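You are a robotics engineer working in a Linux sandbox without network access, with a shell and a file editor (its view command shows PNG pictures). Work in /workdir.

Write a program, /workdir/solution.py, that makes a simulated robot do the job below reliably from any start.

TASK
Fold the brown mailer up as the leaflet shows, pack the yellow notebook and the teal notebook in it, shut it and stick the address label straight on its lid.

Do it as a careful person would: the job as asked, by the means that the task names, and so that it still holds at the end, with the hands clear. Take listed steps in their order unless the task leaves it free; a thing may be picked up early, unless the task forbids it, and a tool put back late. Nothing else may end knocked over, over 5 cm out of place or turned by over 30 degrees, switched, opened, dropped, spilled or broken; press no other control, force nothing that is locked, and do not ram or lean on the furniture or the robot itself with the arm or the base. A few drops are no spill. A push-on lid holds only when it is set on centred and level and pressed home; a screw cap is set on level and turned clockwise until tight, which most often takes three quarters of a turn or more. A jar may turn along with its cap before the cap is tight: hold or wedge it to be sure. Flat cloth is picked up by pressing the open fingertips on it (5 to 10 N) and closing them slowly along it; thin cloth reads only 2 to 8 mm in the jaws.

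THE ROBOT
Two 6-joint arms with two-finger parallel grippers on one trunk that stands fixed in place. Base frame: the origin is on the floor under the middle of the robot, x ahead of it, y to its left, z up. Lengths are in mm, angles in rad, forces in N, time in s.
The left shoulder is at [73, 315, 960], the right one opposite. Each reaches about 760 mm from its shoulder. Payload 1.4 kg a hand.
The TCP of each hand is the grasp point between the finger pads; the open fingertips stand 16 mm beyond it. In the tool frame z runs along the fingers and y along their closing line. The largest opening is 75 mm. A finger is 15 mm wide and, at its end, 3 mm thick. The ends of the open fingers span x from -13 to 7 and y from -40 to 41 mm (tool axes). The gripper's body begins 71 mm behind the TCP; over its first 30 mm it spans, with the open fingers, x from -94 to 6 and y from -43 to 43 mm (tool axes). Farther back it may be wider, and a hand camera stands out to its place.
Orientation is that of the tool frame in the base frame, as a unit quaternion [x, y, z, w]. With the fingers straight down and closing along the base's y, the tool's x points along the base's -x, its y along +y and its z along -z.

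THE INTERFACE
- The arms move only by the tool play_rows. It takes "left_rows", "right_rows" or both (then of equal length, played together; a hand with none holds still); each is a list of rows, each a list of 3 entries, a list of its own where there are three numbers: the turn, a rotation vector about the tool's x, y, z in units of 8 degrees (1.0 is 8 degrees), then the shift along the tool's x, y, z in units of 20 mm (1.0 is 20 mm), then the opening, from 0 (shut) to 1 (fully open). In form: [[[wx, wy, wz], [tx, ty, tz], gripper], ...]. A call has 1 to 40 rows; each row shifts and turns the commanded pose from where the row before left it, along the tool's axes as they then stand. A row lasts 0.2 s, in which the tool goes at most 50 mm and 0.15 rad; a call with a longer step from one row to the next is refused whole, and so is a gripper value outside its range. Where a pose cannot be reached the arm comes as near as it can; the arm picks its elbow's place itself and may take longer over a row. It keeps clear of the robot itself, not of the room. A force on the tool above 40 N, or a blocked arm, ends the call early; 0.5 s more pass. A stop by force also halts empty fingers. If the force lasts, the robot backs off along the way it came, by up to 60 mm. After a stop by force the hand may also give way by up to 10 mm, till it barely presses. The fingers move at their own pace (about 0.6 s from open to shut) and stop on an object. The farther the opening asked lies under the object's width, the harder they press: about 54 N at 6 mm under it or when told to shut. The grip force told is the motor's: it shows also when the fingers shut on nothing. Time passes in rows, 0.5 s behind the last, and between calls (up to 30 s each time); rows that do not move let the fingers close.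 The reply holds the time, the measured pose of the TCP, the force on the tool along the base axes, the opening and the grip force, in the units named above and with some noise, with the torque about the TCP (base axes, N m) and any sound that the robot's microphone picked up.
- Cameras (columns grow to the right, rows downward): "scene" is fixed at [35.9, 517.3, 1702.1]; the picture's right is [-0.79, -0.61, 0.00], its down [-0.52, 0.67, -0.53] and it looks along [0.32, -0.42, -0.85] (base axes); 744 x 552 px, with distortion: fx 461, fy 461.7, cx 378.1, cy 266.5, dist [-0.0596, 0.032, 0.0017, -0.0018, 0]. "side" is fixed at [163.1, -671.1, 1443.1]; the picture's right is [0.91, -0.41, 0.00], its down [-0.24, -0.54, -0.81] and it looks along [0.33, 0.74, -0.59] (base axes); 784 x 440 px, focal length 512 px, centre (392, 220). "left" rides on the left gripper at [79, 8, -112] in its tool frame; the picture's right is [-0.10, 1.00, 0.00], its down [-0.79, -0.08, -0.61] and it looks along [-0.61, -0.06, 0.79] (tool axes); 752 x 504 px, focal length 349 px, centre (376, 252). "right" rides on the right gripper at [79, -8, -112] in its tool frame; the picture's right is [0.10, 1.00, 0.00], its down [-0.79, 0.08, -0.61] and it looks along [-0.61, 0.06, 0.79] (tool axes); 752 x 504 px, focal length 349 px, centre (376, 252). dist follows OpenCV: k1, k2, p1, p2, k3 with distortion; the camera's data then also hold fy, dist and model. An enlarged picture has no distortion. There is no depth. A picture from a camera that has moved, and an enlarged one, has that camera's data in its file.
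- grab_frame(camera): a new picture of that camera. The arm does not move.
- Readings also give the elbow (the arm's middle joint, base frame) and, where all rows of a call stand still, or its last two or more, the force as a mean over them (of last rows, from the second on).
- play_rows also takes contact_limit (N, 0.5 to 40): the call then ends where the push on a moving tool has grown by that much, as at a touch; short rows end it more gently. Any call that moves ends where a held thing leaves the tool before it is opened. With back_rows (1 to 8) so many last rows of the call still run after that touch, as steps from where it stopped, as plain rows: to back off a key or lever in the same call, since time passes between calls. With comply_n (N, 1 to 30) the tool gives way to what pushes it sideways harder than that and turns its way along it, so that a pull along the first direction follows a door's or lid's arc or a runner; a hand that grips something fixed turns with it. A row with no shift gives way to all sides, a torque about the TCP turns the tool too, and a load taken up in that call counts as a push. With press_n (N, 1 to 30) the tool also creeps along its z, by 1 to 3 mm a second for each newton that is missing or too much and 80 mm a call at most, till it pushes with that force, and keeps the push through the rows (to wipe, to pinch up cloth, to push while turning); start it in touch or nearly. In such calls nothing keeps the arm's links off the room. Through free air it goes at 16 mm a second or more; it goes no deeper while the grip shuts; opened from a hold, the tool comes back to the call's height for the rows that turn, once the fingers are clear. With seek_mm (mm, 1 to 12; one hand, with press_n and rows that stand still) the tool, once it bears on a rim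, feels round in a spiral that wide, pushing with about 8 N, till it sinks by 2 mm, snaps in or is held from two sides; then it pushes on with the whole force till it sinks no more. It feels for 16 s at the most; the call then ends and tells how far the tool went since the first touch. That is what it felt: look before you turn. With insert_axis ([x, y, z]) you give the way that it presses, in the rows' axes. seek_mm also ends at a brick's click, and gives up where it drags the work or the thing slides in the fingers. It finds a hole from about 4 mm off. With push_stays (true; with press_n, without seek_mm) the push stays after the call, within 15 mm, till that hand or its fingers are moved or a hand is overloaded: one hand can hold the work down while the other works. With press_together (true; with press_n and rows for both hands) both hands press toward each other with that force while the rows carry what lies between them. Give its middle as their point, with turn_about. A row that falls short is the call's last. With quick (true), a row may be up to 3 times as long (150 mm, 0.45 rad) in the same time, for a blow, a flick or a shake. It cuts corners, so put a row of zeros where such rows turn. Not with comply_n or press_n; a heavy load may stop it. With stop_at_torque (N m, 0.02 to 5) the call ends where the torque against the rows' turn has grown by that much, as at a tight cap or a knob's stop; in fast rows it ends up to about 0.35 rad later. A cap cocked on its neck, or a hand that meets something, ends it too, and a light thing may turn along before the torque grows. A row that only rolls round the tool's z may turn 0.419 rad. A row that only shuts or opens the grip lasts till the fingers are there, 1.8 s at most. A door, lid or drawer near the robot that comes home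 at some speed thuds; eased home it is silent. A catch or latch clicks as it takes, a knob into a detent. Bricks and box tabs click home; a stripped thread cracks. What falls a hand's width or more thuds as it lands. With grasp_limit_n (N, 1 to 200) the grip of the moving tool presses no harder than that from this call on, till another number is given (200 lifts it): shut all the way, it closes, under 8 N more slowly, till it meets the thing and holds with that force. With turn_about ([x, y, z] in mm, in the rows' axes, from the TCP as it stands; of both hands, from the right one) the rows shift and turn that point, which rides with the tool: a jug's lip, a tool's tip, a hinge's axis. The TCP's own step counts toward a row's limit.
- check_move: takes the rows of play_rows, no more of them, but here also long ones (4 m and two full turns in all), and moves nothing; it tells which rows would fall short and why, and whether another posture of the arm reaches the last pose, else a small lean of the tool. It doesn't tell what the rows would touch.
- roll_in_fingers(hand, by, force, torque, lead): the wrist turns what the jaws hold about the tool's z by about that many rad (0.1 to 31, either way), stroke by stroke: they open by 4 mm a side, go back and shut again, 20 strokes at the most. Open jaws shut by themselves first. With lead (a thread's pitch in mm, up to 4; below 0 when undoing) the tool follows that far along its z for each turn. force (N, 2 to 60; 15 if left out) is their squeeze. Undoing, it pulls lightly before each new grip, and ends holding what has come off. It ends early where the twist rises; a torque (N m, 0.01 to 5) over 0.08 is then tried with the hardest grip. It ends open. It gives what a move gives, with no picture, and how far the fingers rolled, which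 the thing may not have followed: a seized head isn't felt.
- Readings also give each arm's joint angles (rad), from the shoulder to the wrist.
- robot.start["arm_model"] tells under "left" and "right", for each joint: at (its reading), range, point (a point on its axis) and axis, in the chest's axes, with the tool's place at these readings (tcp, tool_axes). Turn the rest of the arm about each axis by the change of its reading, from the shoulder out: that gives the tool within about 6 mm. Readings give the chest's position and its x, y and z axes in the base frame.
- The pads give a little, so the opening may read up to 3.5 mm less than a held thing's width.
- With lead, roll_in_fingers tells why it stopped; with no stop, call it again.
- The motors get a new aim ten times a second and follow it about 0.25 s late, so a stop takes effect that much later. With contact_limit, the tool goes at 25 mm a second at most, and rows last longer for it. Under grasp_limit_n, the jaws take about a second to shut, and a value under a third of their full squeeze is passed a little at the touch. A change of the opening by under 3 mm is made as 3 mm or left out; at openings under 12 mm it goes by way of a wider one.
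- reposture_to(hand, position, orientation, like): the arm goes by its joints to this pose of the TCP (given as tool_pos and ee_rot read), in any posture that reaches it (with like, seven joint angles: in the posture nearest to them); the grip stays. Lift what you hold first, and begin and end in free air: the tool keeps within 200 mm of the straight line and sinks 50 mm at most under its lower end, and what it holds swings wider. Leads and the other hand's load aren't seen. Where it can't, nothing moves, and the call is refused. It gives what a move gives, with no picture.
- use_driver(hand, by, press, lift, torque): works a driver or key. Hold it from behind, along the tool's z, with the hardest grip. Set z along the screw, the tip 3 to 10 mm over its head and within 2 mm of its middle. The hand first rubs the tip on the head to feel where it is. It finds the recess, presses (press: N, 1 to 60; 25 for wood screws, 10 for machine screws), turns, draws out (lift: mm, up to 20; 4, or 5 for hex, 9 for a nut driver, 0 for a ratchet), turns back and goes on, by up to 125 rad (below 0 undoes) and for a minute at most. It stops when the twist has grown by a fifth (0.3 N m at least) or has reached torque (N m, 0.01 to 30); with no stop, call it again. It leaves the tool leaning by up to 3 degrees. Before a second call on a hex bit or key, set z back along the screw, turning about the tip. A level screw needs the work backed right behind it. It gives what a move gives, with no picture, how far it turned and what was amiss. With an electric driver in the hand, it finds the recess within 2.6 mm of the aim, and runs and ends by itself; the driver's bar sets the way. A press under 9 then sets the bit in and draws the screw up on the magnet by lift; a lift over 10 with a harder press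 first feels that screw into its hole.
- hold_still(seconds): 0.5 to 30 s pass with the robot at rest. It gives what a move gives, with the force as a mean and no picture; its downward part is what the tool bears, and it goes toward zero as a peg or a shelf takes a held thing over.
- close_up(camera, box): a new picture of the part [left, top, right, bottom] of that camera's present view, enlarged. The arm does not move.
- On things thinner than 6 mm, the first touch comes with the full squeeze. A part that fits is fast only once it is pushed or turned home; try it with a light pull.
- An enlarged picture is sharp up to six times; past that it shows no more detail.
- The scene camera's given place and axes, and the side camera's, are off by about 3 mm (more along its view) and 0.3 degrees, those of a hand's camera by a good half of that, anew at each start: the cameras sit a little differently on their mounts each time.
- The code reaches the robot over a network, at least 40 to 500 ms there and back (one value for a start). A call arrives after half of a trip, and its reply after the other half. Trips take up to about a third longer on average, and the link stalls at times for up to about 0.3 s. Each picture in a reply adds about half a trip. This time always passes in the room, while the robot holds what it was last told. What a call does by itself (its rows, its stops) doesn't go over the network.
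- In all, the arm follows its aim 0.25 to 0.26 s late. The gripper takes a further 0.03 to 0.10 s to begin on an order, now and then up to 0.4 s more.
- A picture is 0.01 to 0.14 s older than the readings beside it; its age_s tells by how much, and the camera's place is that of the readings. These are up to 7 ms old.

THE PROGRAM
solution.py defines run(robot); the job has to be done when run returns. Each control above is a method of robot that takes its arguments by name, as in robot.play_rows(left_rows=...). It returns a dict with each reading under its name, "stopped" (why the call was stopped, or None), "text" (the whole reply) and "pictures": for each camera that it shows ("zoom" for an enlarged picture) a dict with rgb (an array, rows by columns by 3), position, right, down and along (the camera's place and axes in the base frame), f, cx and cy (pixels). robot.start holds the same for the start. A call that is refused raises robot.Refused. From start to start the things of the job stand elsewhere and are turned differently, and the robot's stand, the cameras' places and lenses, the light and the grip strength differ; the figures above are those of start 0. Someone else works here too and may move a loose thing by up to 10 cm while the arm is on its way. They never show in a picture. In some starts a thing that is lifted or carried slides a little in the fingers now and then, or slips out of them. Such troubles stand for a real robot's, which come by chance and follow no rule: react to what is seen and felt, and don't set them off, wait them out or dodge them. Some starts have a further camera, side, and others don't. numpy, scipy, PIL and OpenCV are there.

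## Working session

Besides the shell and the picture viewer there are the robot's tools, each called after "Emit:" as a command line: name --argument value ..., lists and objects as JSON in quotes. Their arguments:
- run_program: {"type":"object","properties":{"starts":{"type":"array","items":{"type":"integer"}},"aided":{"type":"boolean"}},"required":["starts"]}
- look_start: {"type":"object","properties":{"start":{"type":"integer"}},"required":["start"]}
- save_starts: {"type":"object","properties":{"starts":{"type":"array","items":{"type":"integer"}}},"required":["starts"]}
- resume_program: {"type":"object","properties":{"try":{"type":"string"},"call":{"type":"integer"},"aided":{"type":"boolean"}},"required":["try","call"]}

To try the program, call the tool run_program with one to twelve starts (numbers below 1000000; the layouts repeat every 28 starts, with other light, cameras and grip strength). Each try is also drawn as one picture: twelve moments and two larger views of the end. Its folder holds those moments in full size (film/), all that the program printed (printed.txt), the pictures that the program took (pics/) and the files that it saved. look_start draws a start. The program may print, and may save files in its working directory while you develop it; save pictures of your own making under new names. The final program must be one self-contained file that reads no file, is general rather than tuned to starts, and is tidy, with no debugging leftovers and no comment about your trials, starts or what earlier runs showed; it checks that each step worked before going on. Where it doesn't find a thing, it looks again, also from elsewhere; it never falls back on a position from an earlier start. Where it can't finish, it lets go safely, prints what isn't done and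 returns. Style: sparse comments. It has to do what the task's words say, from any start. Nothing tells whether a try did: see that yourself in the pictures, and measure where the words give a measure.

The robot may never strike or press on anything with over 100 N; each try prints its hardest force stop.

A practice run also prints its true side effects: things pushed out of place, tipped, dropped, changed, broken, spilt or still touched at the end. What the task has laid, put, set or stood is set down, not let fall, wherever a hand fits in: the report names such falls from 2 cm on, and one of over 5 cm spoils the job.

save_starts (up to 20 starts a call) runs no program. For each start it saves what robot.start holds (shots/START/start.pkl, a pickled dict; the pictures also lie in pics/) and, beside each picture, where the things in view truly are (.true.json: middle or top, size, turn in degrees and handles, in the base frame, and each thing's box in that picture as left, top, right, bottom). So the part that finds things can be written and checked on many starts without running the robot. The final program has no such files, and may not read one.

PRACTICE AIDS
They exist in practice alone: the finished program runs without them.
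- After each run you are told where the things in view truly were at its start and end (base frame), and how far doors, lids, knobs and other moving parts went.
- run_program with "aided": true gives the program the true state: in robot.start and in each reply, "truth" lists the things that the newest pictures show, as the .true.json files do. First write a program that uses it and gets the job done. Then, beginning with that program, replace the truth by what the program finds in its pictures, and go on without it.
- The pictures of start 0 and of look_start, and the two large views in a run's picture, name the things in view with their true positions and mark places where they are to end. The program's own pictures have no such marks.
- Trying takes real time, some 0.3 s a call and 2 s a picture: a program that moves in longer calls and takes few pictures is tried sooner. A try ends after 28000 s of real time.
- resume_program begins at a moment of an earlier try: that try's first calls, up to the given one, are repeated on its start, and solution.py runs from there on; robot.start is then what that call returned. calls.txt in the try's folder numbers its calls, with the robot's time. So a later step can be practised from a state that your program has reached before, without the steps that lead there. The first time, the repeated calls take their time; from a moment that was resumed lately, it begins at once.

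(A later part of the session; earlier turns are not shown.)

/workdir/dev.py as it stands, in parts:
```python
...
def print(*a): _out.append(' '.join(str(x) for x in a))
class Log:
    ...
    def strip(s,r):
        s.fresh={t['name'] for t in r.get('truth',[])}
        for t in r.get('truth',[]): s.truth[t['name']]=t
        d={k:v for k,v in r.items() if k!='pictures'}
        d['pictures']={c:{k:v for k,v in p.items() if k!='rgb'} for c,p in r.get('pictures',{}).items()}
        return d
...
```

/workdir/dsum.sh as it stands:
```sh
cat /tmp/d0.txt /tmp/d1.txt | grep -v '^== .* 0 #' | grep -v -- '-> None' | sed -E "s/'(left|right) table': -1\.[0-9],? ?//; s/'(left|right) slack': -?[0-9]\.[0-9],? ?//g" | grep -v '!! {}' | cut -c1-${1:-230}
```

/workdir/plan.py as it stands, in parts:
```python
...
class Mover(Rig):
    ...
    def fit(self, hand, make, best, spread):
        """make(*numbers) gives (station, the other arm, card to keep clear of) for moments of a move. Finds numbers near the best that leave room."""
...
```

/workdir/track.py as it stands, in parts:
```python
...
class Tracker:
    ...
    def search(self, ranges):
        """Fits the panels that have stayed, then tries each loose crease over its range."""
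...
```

```bash
cd /workdir; for d in runs/076_*; do echo "### $d $(tail -1 $d/notes.txt | cut -c1-110)"; grep -E 'Trying|Not done' $d/notes.txt | cut -c1-130; grep -E '^== .* [1-4] #' $d/notes.txt | cut -c1-44 | tr '\n' ';'; echo; done; bash dsum.sh 200 | grep -E '####|STUCK|Trace|Error|Trying' | tr '\n' ' '
```

```text
### runs/076_start124443 L[ 2.3 -4.3 47.5] yaw1 tilt2[ 6.8 13.9  5.5] tilt180[-0.2 13.9 12.5] tilt180 #552 B=(410.7,2.4,-89.8) 
Trying again to find the things: the label is not in sight.
== find the things 1 #80 t=174 real=191 cpu=;== lift the front wall 1 #127 t=317 real=355;
### runs/076_start140340 L[ 2.1 -1.7 47.5] yaw1 tilt2[ 7.6 13.8  5.5] tilt180[ 9.6 13.8 12.5] tilt180 #530 B=(393.4,-76.2,-91.0) 

### runs/076_start21758 L[ 2.6 -2.3 47.5] yaw1 tilt2[ 5.1 11.7  5.5] tilt180[ 0.1 11.6 12.5] tilt180 #581 B=(397.6,-87.7,-90.5) 
Trying again to find the things: the label is not in sight.
== find the things 1 #85 t=196 real=206 cpu=;
### runs/076_start276533 L[ 3.2 -4.1 47.5] yaw-0 tilt2[ 1.4 13.9  5.5] tilt180[ 5.4 14.  12.5] tilt180 #513 B=(392.3,-46.0,-90.7) 

### runs/076_start28054 L[ 1.1 -9.  47.5] yaw-1 tilt2[ 3.3 12.4  5.5] tilt180[ 2.3 12.4 12.5] tilt180 #563 B=(400.5,-16.4,-90.4) 

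### runs/076_start339402 L[ 2.2 -1.3 47.5] yaw-1 tilt2[ 3.5 13.7  5.5] tilt180[ 2.5 13.7 12.5] tilt180 #509 B=(404.3,9.5,-88.3) 

### runs/076_start420006 L[ 2.1 -5.3 47.5] yaw1 tilt2[ 6.7 14.9  5.5] tilt180[ 7.7 14.9 12.5] tilt180 #583 B=(394.1,27.4,-88.7) 
Trying again to find the things: the label is not in sight.
Trying again to stick the label on: the label is not in the fingers.
== find the things 1 #83 t=176 real=196 cpu=;== lift the front wall 1 #140 t=336 real=436;== stick the label on 1 #538 t=1404 real=174;
### runs/076_start565664 L[ 0.   2.7 47.5] yaw-0 tilt2[ 7.8 14.   5.5] tilt180[ 5.8 14.  12.5] tilt180 #527 B=(402.4,-11.5,-89.7) 

### runs/076_start65663 L[-2.6 -4.4 47.5] yaw0 tilt2[ 0.3 11.9  5.5] tilt180[ 1.3 11.6 12.5] tilt180 #622 B=(397.4,-7.3,-71.1) 
Trying again to find the things: the label is not in sight.
Trying again to fold the front wall: the finger has slipped along the flap.
== find the things 1 #86 t=213 real=207 cpu=;== fold the front wall 1 #204 t=554 real=622;== fold the front wall 2 #231 t=618 real=684;
### runs/076_start707071 L[-1.9 -5.8 47.5] yaw-1 tilt2[ 1.3 11.4  5.5] tilt180[ 0.3 11.4 12.5] tilt180 #537 B=(402.9,-12.8,-91.3) 

### runs/076_start848493 STUCK could not fold a side wall
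Trying again to lift the front wall: stopped in row 9 (left hand): the force on the tool passed its limit at 40 N (the readings ar
Trying again to fold a side wall: the tabs have not clicked.
Trying again to fold a side wall: the tabs have not clicked.
Trying again to fold a side wall: the tabs have not clicked.
Trying again to fold a side wall: the tabs have not clicked.
Trying again to fold a side wall: the tabs have not clicked.
== fold a side wall 1 #335 t=984 real=1181 c;== fold a side wall 2 #367 t=1088 real=1320 ;== fold a side wall 3 #399 t=1184 real=1454 ;== fold a side wall 4 #434 t=1298 real=1627 ;
### runs/076_start8995 L[-0.3 -0.  47.5] yaw0 tilt2[-3.7 13.2  5.5] tilt180[ 1.3 13.3 12.5] tilt180 #566 B=(404.7,-13.6,-90.2) 
Trying again to find the things: the label is not in sight.
== find the things 1 #82 t=188 real=198 cpu=;
######## 16 ######## 17 ######## 22 ######## 0 ######## 12 ######## 19 ######## 21 ######## 23 ######## 24 ######## 25 ######## 1 ######## 13 ######## 20 ######## 27 
```

```bash
cd /workdir && cat > roll.sh <<'E'
# roll.sh run : roll summary per side
python3 - $1 <<'P'
import sys,re,glob
for d in sorted(glob.glob(f'/workdir/runs/0{sys.argv[1]}_*')):
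    A={}; row=''; on=False; fit=''
    for l in open(d+'/notes.txt'):
        if l.startswith('=='): on='side' in l
        for k,v in re.findall(r'(\w+)=(-?\d+)\b',l.split('|')[0]): A[k]=int(v)
        if l.startswith('fit'): fit=re.sub(r' +',' ',l[4:].strip())
        if not on: continue
        m=re.search(r'\|([lr]) e=\[(.*?)\]',l)
        if m: t=m[1].upper(); e=m[2].split()
        w=l.split()[0]
        if w=='pinched':
            if row: print(row)
            row=f"{d[-6:]} {fit[:34]:34s}"
        if w in('pinched','broken','rolled','wiped'): row+=f" {w[0]}{A.get('top'+t)}/{A.get('inner'+t)}"+(f"({abs(float(e[0])):.0f},{float(e[2]):.0f})" if w=='broken' else '')
        if 'click' in l and 'heard' in l: row+=' CLICK'
    print(row)
P
E
bash roll.sh 76
```

```text
124443 right [35. 14. 32.] 20.0           p14/28 b41/30(25,3) b56/30(12,-3) r69/28 w98/52 CLICK
124443 left [23.1 20.6 31.8] 14.3         p14/28 b42/31(18,-0) b50/31(12,-1) r71/29 w99/53 CLICK
140340 right [22.3 17. 31.7] 20.0         p12/32 b48/30(20,-4) b54/30(12,-5) r72/29 w98/52 CLICK
140340 left [29.7 14.6 31.3] 18.3         p12/32 b40/35(20,0) b48/35(14,-2) r68/33 w99/53 CLICK
t21758 right [21.8 10.1 31.5] 20.0        p12/31 b41/31(17,-1) b48/31(11,-1) r71/30 w98/55 CLICK
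t21758 left [35.5 11.5 33.6] 17.6         p13/33 b44/32(18,-2) b54/32(13,-4) r72/30 w98/54 CLICK
276533 right [29.7 14.2 31.6] 20.0        p13/30 b45/28(12,-3) b55/28(10,-3) r76/27 w98/54 CLICK
276533 left [26. 17.6 30.5] 18.5          p10/32 b45/32(8,-2) b50/34(10,-2) r72/32 w98/56 CLICK
t28054 right [40.3 7.4 30.4] 20.0         p10/31 b66/27(27,-12) b82/27(10,-13) r84/24 w98/57 CLICK
t28054 left [25.8 20.1 30. ] 14.4         p11/31 b48/28(18,-2) b62/28(11,-5) r76/26 w99/51 CLICK
339402 right [21.4 15.2 32.3] 20.0        p11/35 b39/35(11,-2) b46/38(10,-2) r68/36 w98/56 CLICK
339402 left [30.4 14.6 31.3] 18.4         p9/34 b34/36(10,1) b43/38(8,0) r70/36 w99/54 CLICK
420006 right [35.6 8.9 33. ] 20.0         p14/30 b38/34(19,0) b48/34(13,-2) r67/34 w98/55 CLICK
420006 left [25.8 18. 32.1] 16.9          p14/28 b45/30(18,-0) b55/30(12,-2) r72/29 w99/54 CLICK
565664 right [24.2 14.4 30.6] 20.0        p14/28 b43/33(22,-2) b53/33(15,-3) r69/33 w98/52 CLICK
565664 left [26.6 17.6 30.9] 18.8         p12/31 b41/35(16,-1) b49/35(10,-3) r71/33 w99/54 CLICK
t65663 right [24.6 14.6 30.9] 20.0        p12/30 b40/31(13,-2) b50/33(10,-3) r71/32 w98/54 CLICK
t65663 left [25.8 17.7 30.3] 18.6         p12/31 b36/33(19,2) b44/34(13,-1) r66/34 w99/49 CLICK
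707071 right [23.2 15.5 30.9] 20.0        p12/31 b44/32(18,-0) b51/32(12,-2) r70/30 w98/53 CLICK
707071 left [26. 17.7 32.7] 18.0          p12/32 b39/33(15,-1) b48/33(11,-3) r70/33 w99/54 CLICK
848493 right [22.9 17.5 31.1] 20.0        p14/29 b41/36(23,-0) b52/36(15,-4) r66/36 w99/54 CLICK
848493 left [23.9 23. 30.5] 9.3           p12/32 b28/50(24,3) b28/65(15,-1) r32/74 w27/125 w46/109 w48/107 w49/108 w48/106
rt8995 right [32.3 12. 31. ] 20.0         p14/26 b63/24(25,-9) b73/23(10,-8) r80/23 w98/54 CLICK
rt8995 left [21.4 20.7 32.2] 18.1         p13/31 b39/32(14,-0) b47/32(10,-0) r70/32 w98/52 CLICK
```

```bash
cd /workdir && ls && cat mk.py && cat st.py && wc -l core.py model.py vis.py arm.py solid.py plan.py track.py sight.py bench.py fold.py job.py dev.py
```

```text
arm.py
bench.py
blk.py
core.py
dev.py
draw.py
dryall.sh
dsum.sh
ed.py
fold.py
job.py
lb.py
lg.py
mk.py
model.py
n.sh
nb.py
off.py
old
pics
plan.py
pz.py
q.py
roll.sh
runs
shots
show.py
sight.py
solid.py
solution.py
st.py
start0
tk.py
track.py
tt.py
ut.py
v
v.png
vis.py
"""mk.py steps.py [run# [start] ck#]  -> solution.py"""
import sys,glob,base64
SRC='core model vis arm solid plan track sight bench fold job'.split()
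def source(steps,ck=None):
    st=base64.b64encode(open(ck,'rb').read()).decode() if ck else ''
    return ''.join(open(f'/workdir/{f}.py').read() for f in SRC+['dev'])+open(steps).read()+f'\nSTATE={st!r}\n'
def find(args):
    if not args: return None
    run=f'runs/{int(args[0]):03d}_'+(f'start{args[1]}' if len(args)>2 else '*')
    return glob.glob(f'{run}/ck_{args[-1]}_*.pkl')[0]
if __name__=='__main__':
    ck=find(sys.argv[2:]); open('solution.py','w').write(source(sys.argv[1],ck))
    if ck: print('try',ck.split('/')[1],'call',ck[:-4].split('_')[-1])
Dev.HELP=False
   121 core.py
    37 model.py
   163 vis.py
   184 arm.py
    90 solid.py
   182 plan.py
   311 track.py
   211 sight.py
   332 bench.py
   387 fold.py
   373 job.py
   125 dev.py
  2516 total
```

```bash
cd /workdir && cat core.py model.py vis.py
```

```text
import collections
import contextlib
import copy
import re

import numpy as np
import cv2
from scipy.ndimage import grey_erosion
from scipy.spatial import ConvexHull
from scipy.spatial.transform import Rotation as Rot

np.set_printoptions(precision=1, suppress=True, linewidth=200)
HANDS = ('left', 'right')
X, Y, Z = np.eye(3)
TIP = np.array([0, 0, 16.])
TABLE = 760.0
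RANDOM = np.random.default_rng(1)


class Stuck(Exception):
    pass


def other(hand):
    return HANDS[hand == 'left']


def unit(v):
    v = np.asarray(v, float)
    return v / np.linalg.norm(v)


def rot(v):
    return cv2.Rodrigues(np.asarray(v, float))[0]


def rotvec(R):
    return Rot.from_matrix(R).as_rotvec()


def pose(R=None, p=None):
    T = np.eye(4)
    if R is not None:
        T[:3, :3] = R
    if p is not None:
        T[:3, 3] = p
    return T


def inv(T):
    return pose(T[:3, :3].T, -T[:3, :3].T @ T[:3, 3])


def apply(T, P):
    return np.asarray(P, float) @ T[:3, :3].T + T[:3, 3]


def hinge(point, axis, angle):
    R = rot(np.asarray(axis, float) * angle)
    return pose(R, point - R @ point)


def aim(z, x):
    """Tool orientation with the fingers along z and the camera side toward x."""
    z = unit(z)
    x = unit(x - np.dot(x, z) * z)
    return np.column_stack([x, np.cross(z, x), z])


def blend(A, B, s):
    return pose(A[:3, :3] @ rot(s * rotvec(A[:3, :3].T @ B[:3, :3])), A[:3, 3] + s * (B[:3, 3] - A[:3, 3]))


def wrap(a):
    return (a + np.pi) % (2 * np.pi) - np.pi


class Chain:
    """Kinematics of one arm; joint vectors have six entries."""
    REST = np.array([0, 0, np.pi / 2, np.pi / 2, np.pi / 2, 0])
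    LO = np.array([-2.583, -1.536, 0.035, -1.536, 0.035, -2.059])
    HI = np.array([3.019, 2.059, 3.054, 1.536, 3.107, 2.059])

    def __init__(self, hand):
        s = self.s = 1 if hand == 'left' else -1
        self.base = np.array([60., 300 * s, 960])
        self.points = self.base + np.array([[0, 0, 0], [20, 0, 0], [20, 0, 264], [265, 0, 324], [265, 0, 250], [265, 0, 250.]])
        self.axes = np.array([-s * Z, Y, Y, Y, s * X, s * Z])
        self.tool = pose(np.diag([-1., 1, -1]), self.base + [221, 0, 83.7])

    def links(self, q):
        T, out = np.eye(4), []
        for p, a, d in zip(self.points, self.axes, q - self.REST):
            T = T @ hinge(p, a, d)
            out.append(T)
        return out

    def fk(self, q):
        return self.links(q)[-1] @ self.tool

    def ik(self, T):
        x, z = T[:3, 0], T[:3, 2]
        w = T[:3, 3] - 166.3 * z - 44 * x - self.base
        az = np.arctan2(w[1], w[0])
        e, n = np.array([np.cos(az), np.sin(az), 0]), np.array([-np.sin(az), np.cos(az), 0])
        pitch = np.arctan2(-z @ e, -z[2])
        side = np.arcsin(np.clip(z @ n, -1, 1))
        r, h = w @ e + 74 * np.sin(pitch) - 20, w[2] + 74 * np.cos(pitch)
        a, b, d = 264., np.hypot(245, 60), np.hypot(r, h)
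        bend = np.arccos(np.clip((d * d - a * a - b * b) / (2 * a * b), -1, 1))
        q2 = np.arctan2(r, h) - np.arctan2(b * np.sin(bend), a + b * np.cos(bend))
        q3 = bend + np.arctan2(60, 245)
        q = np.array([-self.s * az, q2, q3, wrap(pitch + np.pi - q2 - q3), np.pi / 2 + self.s * side, 0])
        R = self.fk(q)[:3, :3]
        q[5] = -self.s * np.arctan2(x @ R[:, 1], x @ R[:, 0])
        return q, d - (a + b)

    def margin(self, T):
        """Least distance to a joint's end in rad; negative where the pose is out of reach."""
        q, over = self.ik(T)
        return min(np.min(q - self.LO), np.min(self.HI - q), -over / 100)


def _mirror(pts):
    return [(-x, y) for x, y in pts[::-1]]


def _panels():
    """name: (parent, a point of the crease, its axis, outline), in the flat blank's frame; z = 0 is mid card."""
    arc = [(82.5 - 22 + 22 * np.cos(a), 253 + 22 * np.sin(a)) for a in np.linspace(0, np.pi / 2, 5)]
    notch = [(11 * np.cos(a), -110.5 + 11 * np.sin(a)) for a in np.linspace(np.pi, 0, 7)]
    P = {'floor': (None, None, None, [(-98.2, -62.5), (98.2, -62.5), (98.2, 62.5), (-98.2, 62.5)]),
         'front': ('floor', (0, -62.5), -X, [(-95, -110.5)] + notch + [(95, -110.5), (95, -62.5), (-95, -62.5)]),
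         'back': ('floor', (0, 62.5), X, [(-95, 62.5), (95, 62.5), (95, 110.5), (-95, 110.5)]),
         'lid': ('back', (0, 110.5), X, [(-87.3, 110.5), (87.3, 110.5), (87.3, 232), (-87.3, 232)]),
         'tuck': ('lid', (0, 232), X, [(-82.5, 232), (82.5, 232)] + arc + _mirror(arc))}
    ear = [(95, 65.7), (149.5, 65.7), (153.5, 69.7), (153.5, 93), (128.5, 106.5), (95, 109)]
    side = {'fear': ('front', 95, [(x, -y) for x, y in ear[::-1]]),
            'bear': ('back', 95, ear),
            'outer': ('floor', 98.2, [(98.2, -64), (146.2, -64), (146.2, 64), (98.2, 64)]),
            'top': ('outer', 146.2, [(146.2, -60), (153, -60), (153, 60), (146.2, 60)]),
            'inner': ('top', 153, [(153, -59.7), (199.2, -57), (199.2, 57), (153, 59.7)]),
            'wing': ('lid', 87.3, [(87.3, 113), (94, 114.5), (101, 119.5), (110, 131), (119, 146.5), (126.4, 165),
                                   (126.4, 212), (87.3, 225.5)])}
    for s, tag in ((1, 'R'), (-1, 'L')):
        for name, (parent, x, pts) in side.items():
            P[name + tag] = (parent + tag if parent in side else parent, (s * x, 0), -s * Y, pts if s > 0 else _mirror(pts))
    return {k: (a, b and np.array([*b, 0.]), c, np.array([(x, y, 0.) for x, y in d])) for k, (a, b, c, d) in P.items()}


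PANELS = _panels()


def panel_poses(B, angles):
    out = {}
    for name, (parent, point, axis, _) in PANELS.items():
        out[name] = B if parent is None else out[parent] @ hinge(point, axis, np.radians(angles.get(name, 0)))
    return out


def camera_pose(pic):
    U, _, V = np.linalg.svd(np.column_stack([pic['right'], pic['down'], pic['along']]))
    return pose(U @ V, pic['position'])


class View:
    """One picture with its camera; T is the camera's pose (right, down, along)."""

    def __init__(self, pic, gain=None):
        self.rgb = np.asarray(pic['rgb'], np.uint8)
        self.T = camera_pose(pic)
        self.f = np.array([pic['f'], pic.get('fy') or pic['f']])
        self.c = np.array([pic['cx'], pic['cy']]) - 0.5
        self.dist = pic.get('dist')
        self.h, self.w = self.rgb.shape[:2]
        self.gain = self.balance() if gain is None else gain
        r, _, b = self.colours()
        self.warm, self.maps = r - b, {}

    def colours(self):
        return cv2.GaussianBlur(self.rgb * self.gain.astype(np.float32), (0, 0), 0.7).transpose(2, 0, 1)

    def brightness(self):
        if 'grey' not in self.maps:
            self.maps['grey'] = self.rgb @ np.float32([0.4, 0.5, 0.1])
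        return self.maps['grey']

    def balance(self):
        px = self.rgb[::4, ::4].reshape(-1, 3).astype(float)
        hi, lo = px.max(1), px.min(1)
        grey = px[(hi - lo < 0.24 * hi) & (hi > 70) & (hi < 250)]
        if len(grey) < 200:
            return np.ones(3)
        grey = grey[grey[:, 1] >= np.percentile(grey[:, 1], 40)]
        return np.median(grey[:, 1:2] / grey, axis=0)

    def hide(self, parts):
        self.hidden = self.cover(parts, 4)

    def clear(self, uv):
        """Whether points of the picture show the room, and not the robot."""
        ij = np.clip(uv, 0, [self.w - 1, self.h - 1]).astype(int)
        return self.inside(uv) & (self.hidden[ij[..., 1], ij[..., 0]] == 0)

    def share(self, P):
        """How many of the points are in sight, as a share."""
        uv = self.project(P)
        return np.mean(self.inside(uv, 6) & self.clear(uv) & ((P - self.T[:3, 3]) @ self.T[:3, 2] > 60))

    def shows(self, colour):
        """Per pixel, from 1 where the colour shows to -1 where it doesn't; 0 behind the robot."""
        if colour not in self.maps:
            r, g, b = self.colours()
            if colour == 'card':
                seen = 2.0 * ((r - b > 0.24 * r) & (r - b < 0.66 * r) & (g > 0.62 * r) & (g < 0.9 * r) & (r > 40)) - 1
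            elif colour == 'teal':
                seen = ((np.minimum(g, 1.6 * b) - r) / (g + 15) - 0.15) / 0.1
            elif colour == 'yellow':
                seen = np.minimum((g - b) / (g + 15) - 0.39, 2 * (g / (r + 5) - 0.66)) / 0.07
            elif colour == 'white':
                seen = (b / (r + 5) - 0.76) / 0.18
            else:
                seen = (b / np.percentile(b[::4, ::4], 90) - 0.6) / 0.35
            self.maps[colour] = np.where(self.hidden > 0, 0, np.clip(seen, -1, 1)).astype(np.float32)
        return self.maps[colour]

    def cover(self, parts, pad):
        """Where the solids show in the picture."""
        mask = np.zeros((self.h, self.w), np.uint8)
        for solid, T in parts:
            C = apply(inv(self.T) @ T, solid.points)
            C = C[C[:, 2] > 25]
            if len(C) > 2:
                cv2.fillConvexPoly(mask, cv2.convexHull(np.int32(C[:, :2] / C[:, 2:] * self.f + self.c)), 1)
        return cv2.dilate(mask, np.ones((2 * pad + 1, 2 * pad + 1)))

    def project(self, P, T=None):
        T = self.T if T is None else T
        C = (np.asarray(P, float) - T[:3, 3]) @ T[:3, :3]
        xy = C[..., :2] / np.maximum(C[..., 2:], 1)
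        if self.dist is not None:
            k1, k2, p1, p2, k3 = self.dist
            x, y = xy[..., 0], xy[..., 1]
            r2 = x * x + y * y
            g = 1 + k1 * r2 + k2 * r2 ** 2 + k3 * r2 ** 3
            xy = np.stack([x * g + 2 * p1 * x * y + p2 * (r2 + 2 * x * x), y * g + p1 * (r2 + 2 * y * y) + 2 * p2 * x * y], -1)
        return xy * self.f + self.c

    def inside(self, uv, pad=0):
        return (uv[..., 0] >= pad) & (uv[..., 0] < self.w - 1 - pad) & (uv[..., 1] >= pad) & (uv[..., 1] < self.h - 1 - pad)


def sample(image, uv, border=0):
    uv = np.clip(uv, -1e4, 1e4).astype(np.float32)
    flat = uv.reshape(-1, uv.shape[-2], 2) if uv.ndim > 2 else uv[None]
    out = cv2.remap(np.asarray(image, np.float32), flat[..., 0], flat[..., 1], cv2.INTER_LINEAR, borderValue=(border,) * 4)
    return out.reshape(uv.shape[:-1] + image.shape[2:])


def nudge(T, d):
    """T turned by d[:3] (rad) and shifted by d[3:] (mm), both in its own axes."""
    return T @ pose(rot(d[:3]), d[3:])


def solve(residual, x, steps, prior=None, scale=1.0, rounds=3):
    """Robust Gauss-Newton; prior is (mean, sigma). Returns the estimate and its information matrix."""
    x = np.array(x, float)
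    mean, sigma = prior if prior is not None else (x.copy(), np.asarray(steps) * 1e4)
    for _ in range(rounds):
        r = residual(x)
        J = np.column_stack([(residual(x + e * s) - r) / s for e, s in zip(np.eye(len(x)), steps)])
        w = 1 / (1 + (r / scale) ** 2) ** 2 / scale ** 2
        H = J.T @ (J * w[:, None]) + np.diag(1 / np.asarray(sigma) ** 2)
        x -= np.linalg.solve(H, J.T @ (w * r) + (x - mean) / np.asarray(sigma) ** 2)
    return x, H


def _cut_edges(step=4.0):
    """Points on the cut edges of each panel, with the outward direction there."""
    out = {}
    for name, (_, _, _, poly) in PANELS.items():
        pts, nrm = [], []
        for a, b in zip(poly, np.roll(poly, -1, 0)):
            L = np.linalg.norm(b - a)
            n = np.cross((b - a) / L, Z)
            k = max(1, int(L / step))
            for p in a + (b - a) * (np.arange(k)[:, None] + 0.5) / k:
                probe = tuple((p + 0.6 * n)[:2])
                if all(cv2.pointPolygonTest(o[3][:, :2].astype(np.float32), probe, False) < 0 for o in PANELS.values()):
                    pts.append(p)
                    nrm.append(n)
        out[name] = (np.reshape(pts, (-1, 3)), np.reshape(nrm, (-1, 3)))
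    return out


CUT = _cut_edges()


def _flat_outline():
    P = np.vstack([c[0] for c in CUT.values()])
    N = np.vstack([c[1] for c in CUT.values()])
    ax, ay = np.abs(P[:, 0]), np.abs(P[:, 1])
    keep = ~((ax < 150) & (ay > 61) & (ay < 67)) & ~((ax > 198) & (np.abs(ay - 33) < 14))
    return P[keep] + 1.5 * Z, N[keep]


FLAT, FLAT_OUT = _flat_outline()


def find_edges(view, signal, uv, normal, reach, least):
    """Offsets along the normals (px) of the steepest fall of signal, and whether there is one."""
    t = np.arange(-reach - 1, reach + 1.1, 0.5 if reach < 8 else 1.0)
    line = uv[:, None] + t[None, :, None] * normal[:, None]
    v = sample(signal, line)
    fall = (v[:, :-2] - v[:, 2:]) / (t[2] - t[0])
    fall[~view.clear(line[:, 1:-1])] = 0
    i = np.argmax(fall * (1 - 0.5 * (t[1:-1] / (reach + 1)) ** 2), 1).clip(1, fall.shape[1] - 2)
    k = np.arange(len(uv))
    a, b, c = fall[k, i - 1], fall[k, i], fall[k, i + 1]
    shift = np.clip((a - c) / np.minimum(a - 2 * b + c, -1e-6) / 2, -1, 1)
    return t[1:-1][i] + shift * (t[1] - t[0]), (b > least) & (a != 0) & (c != 0)
```

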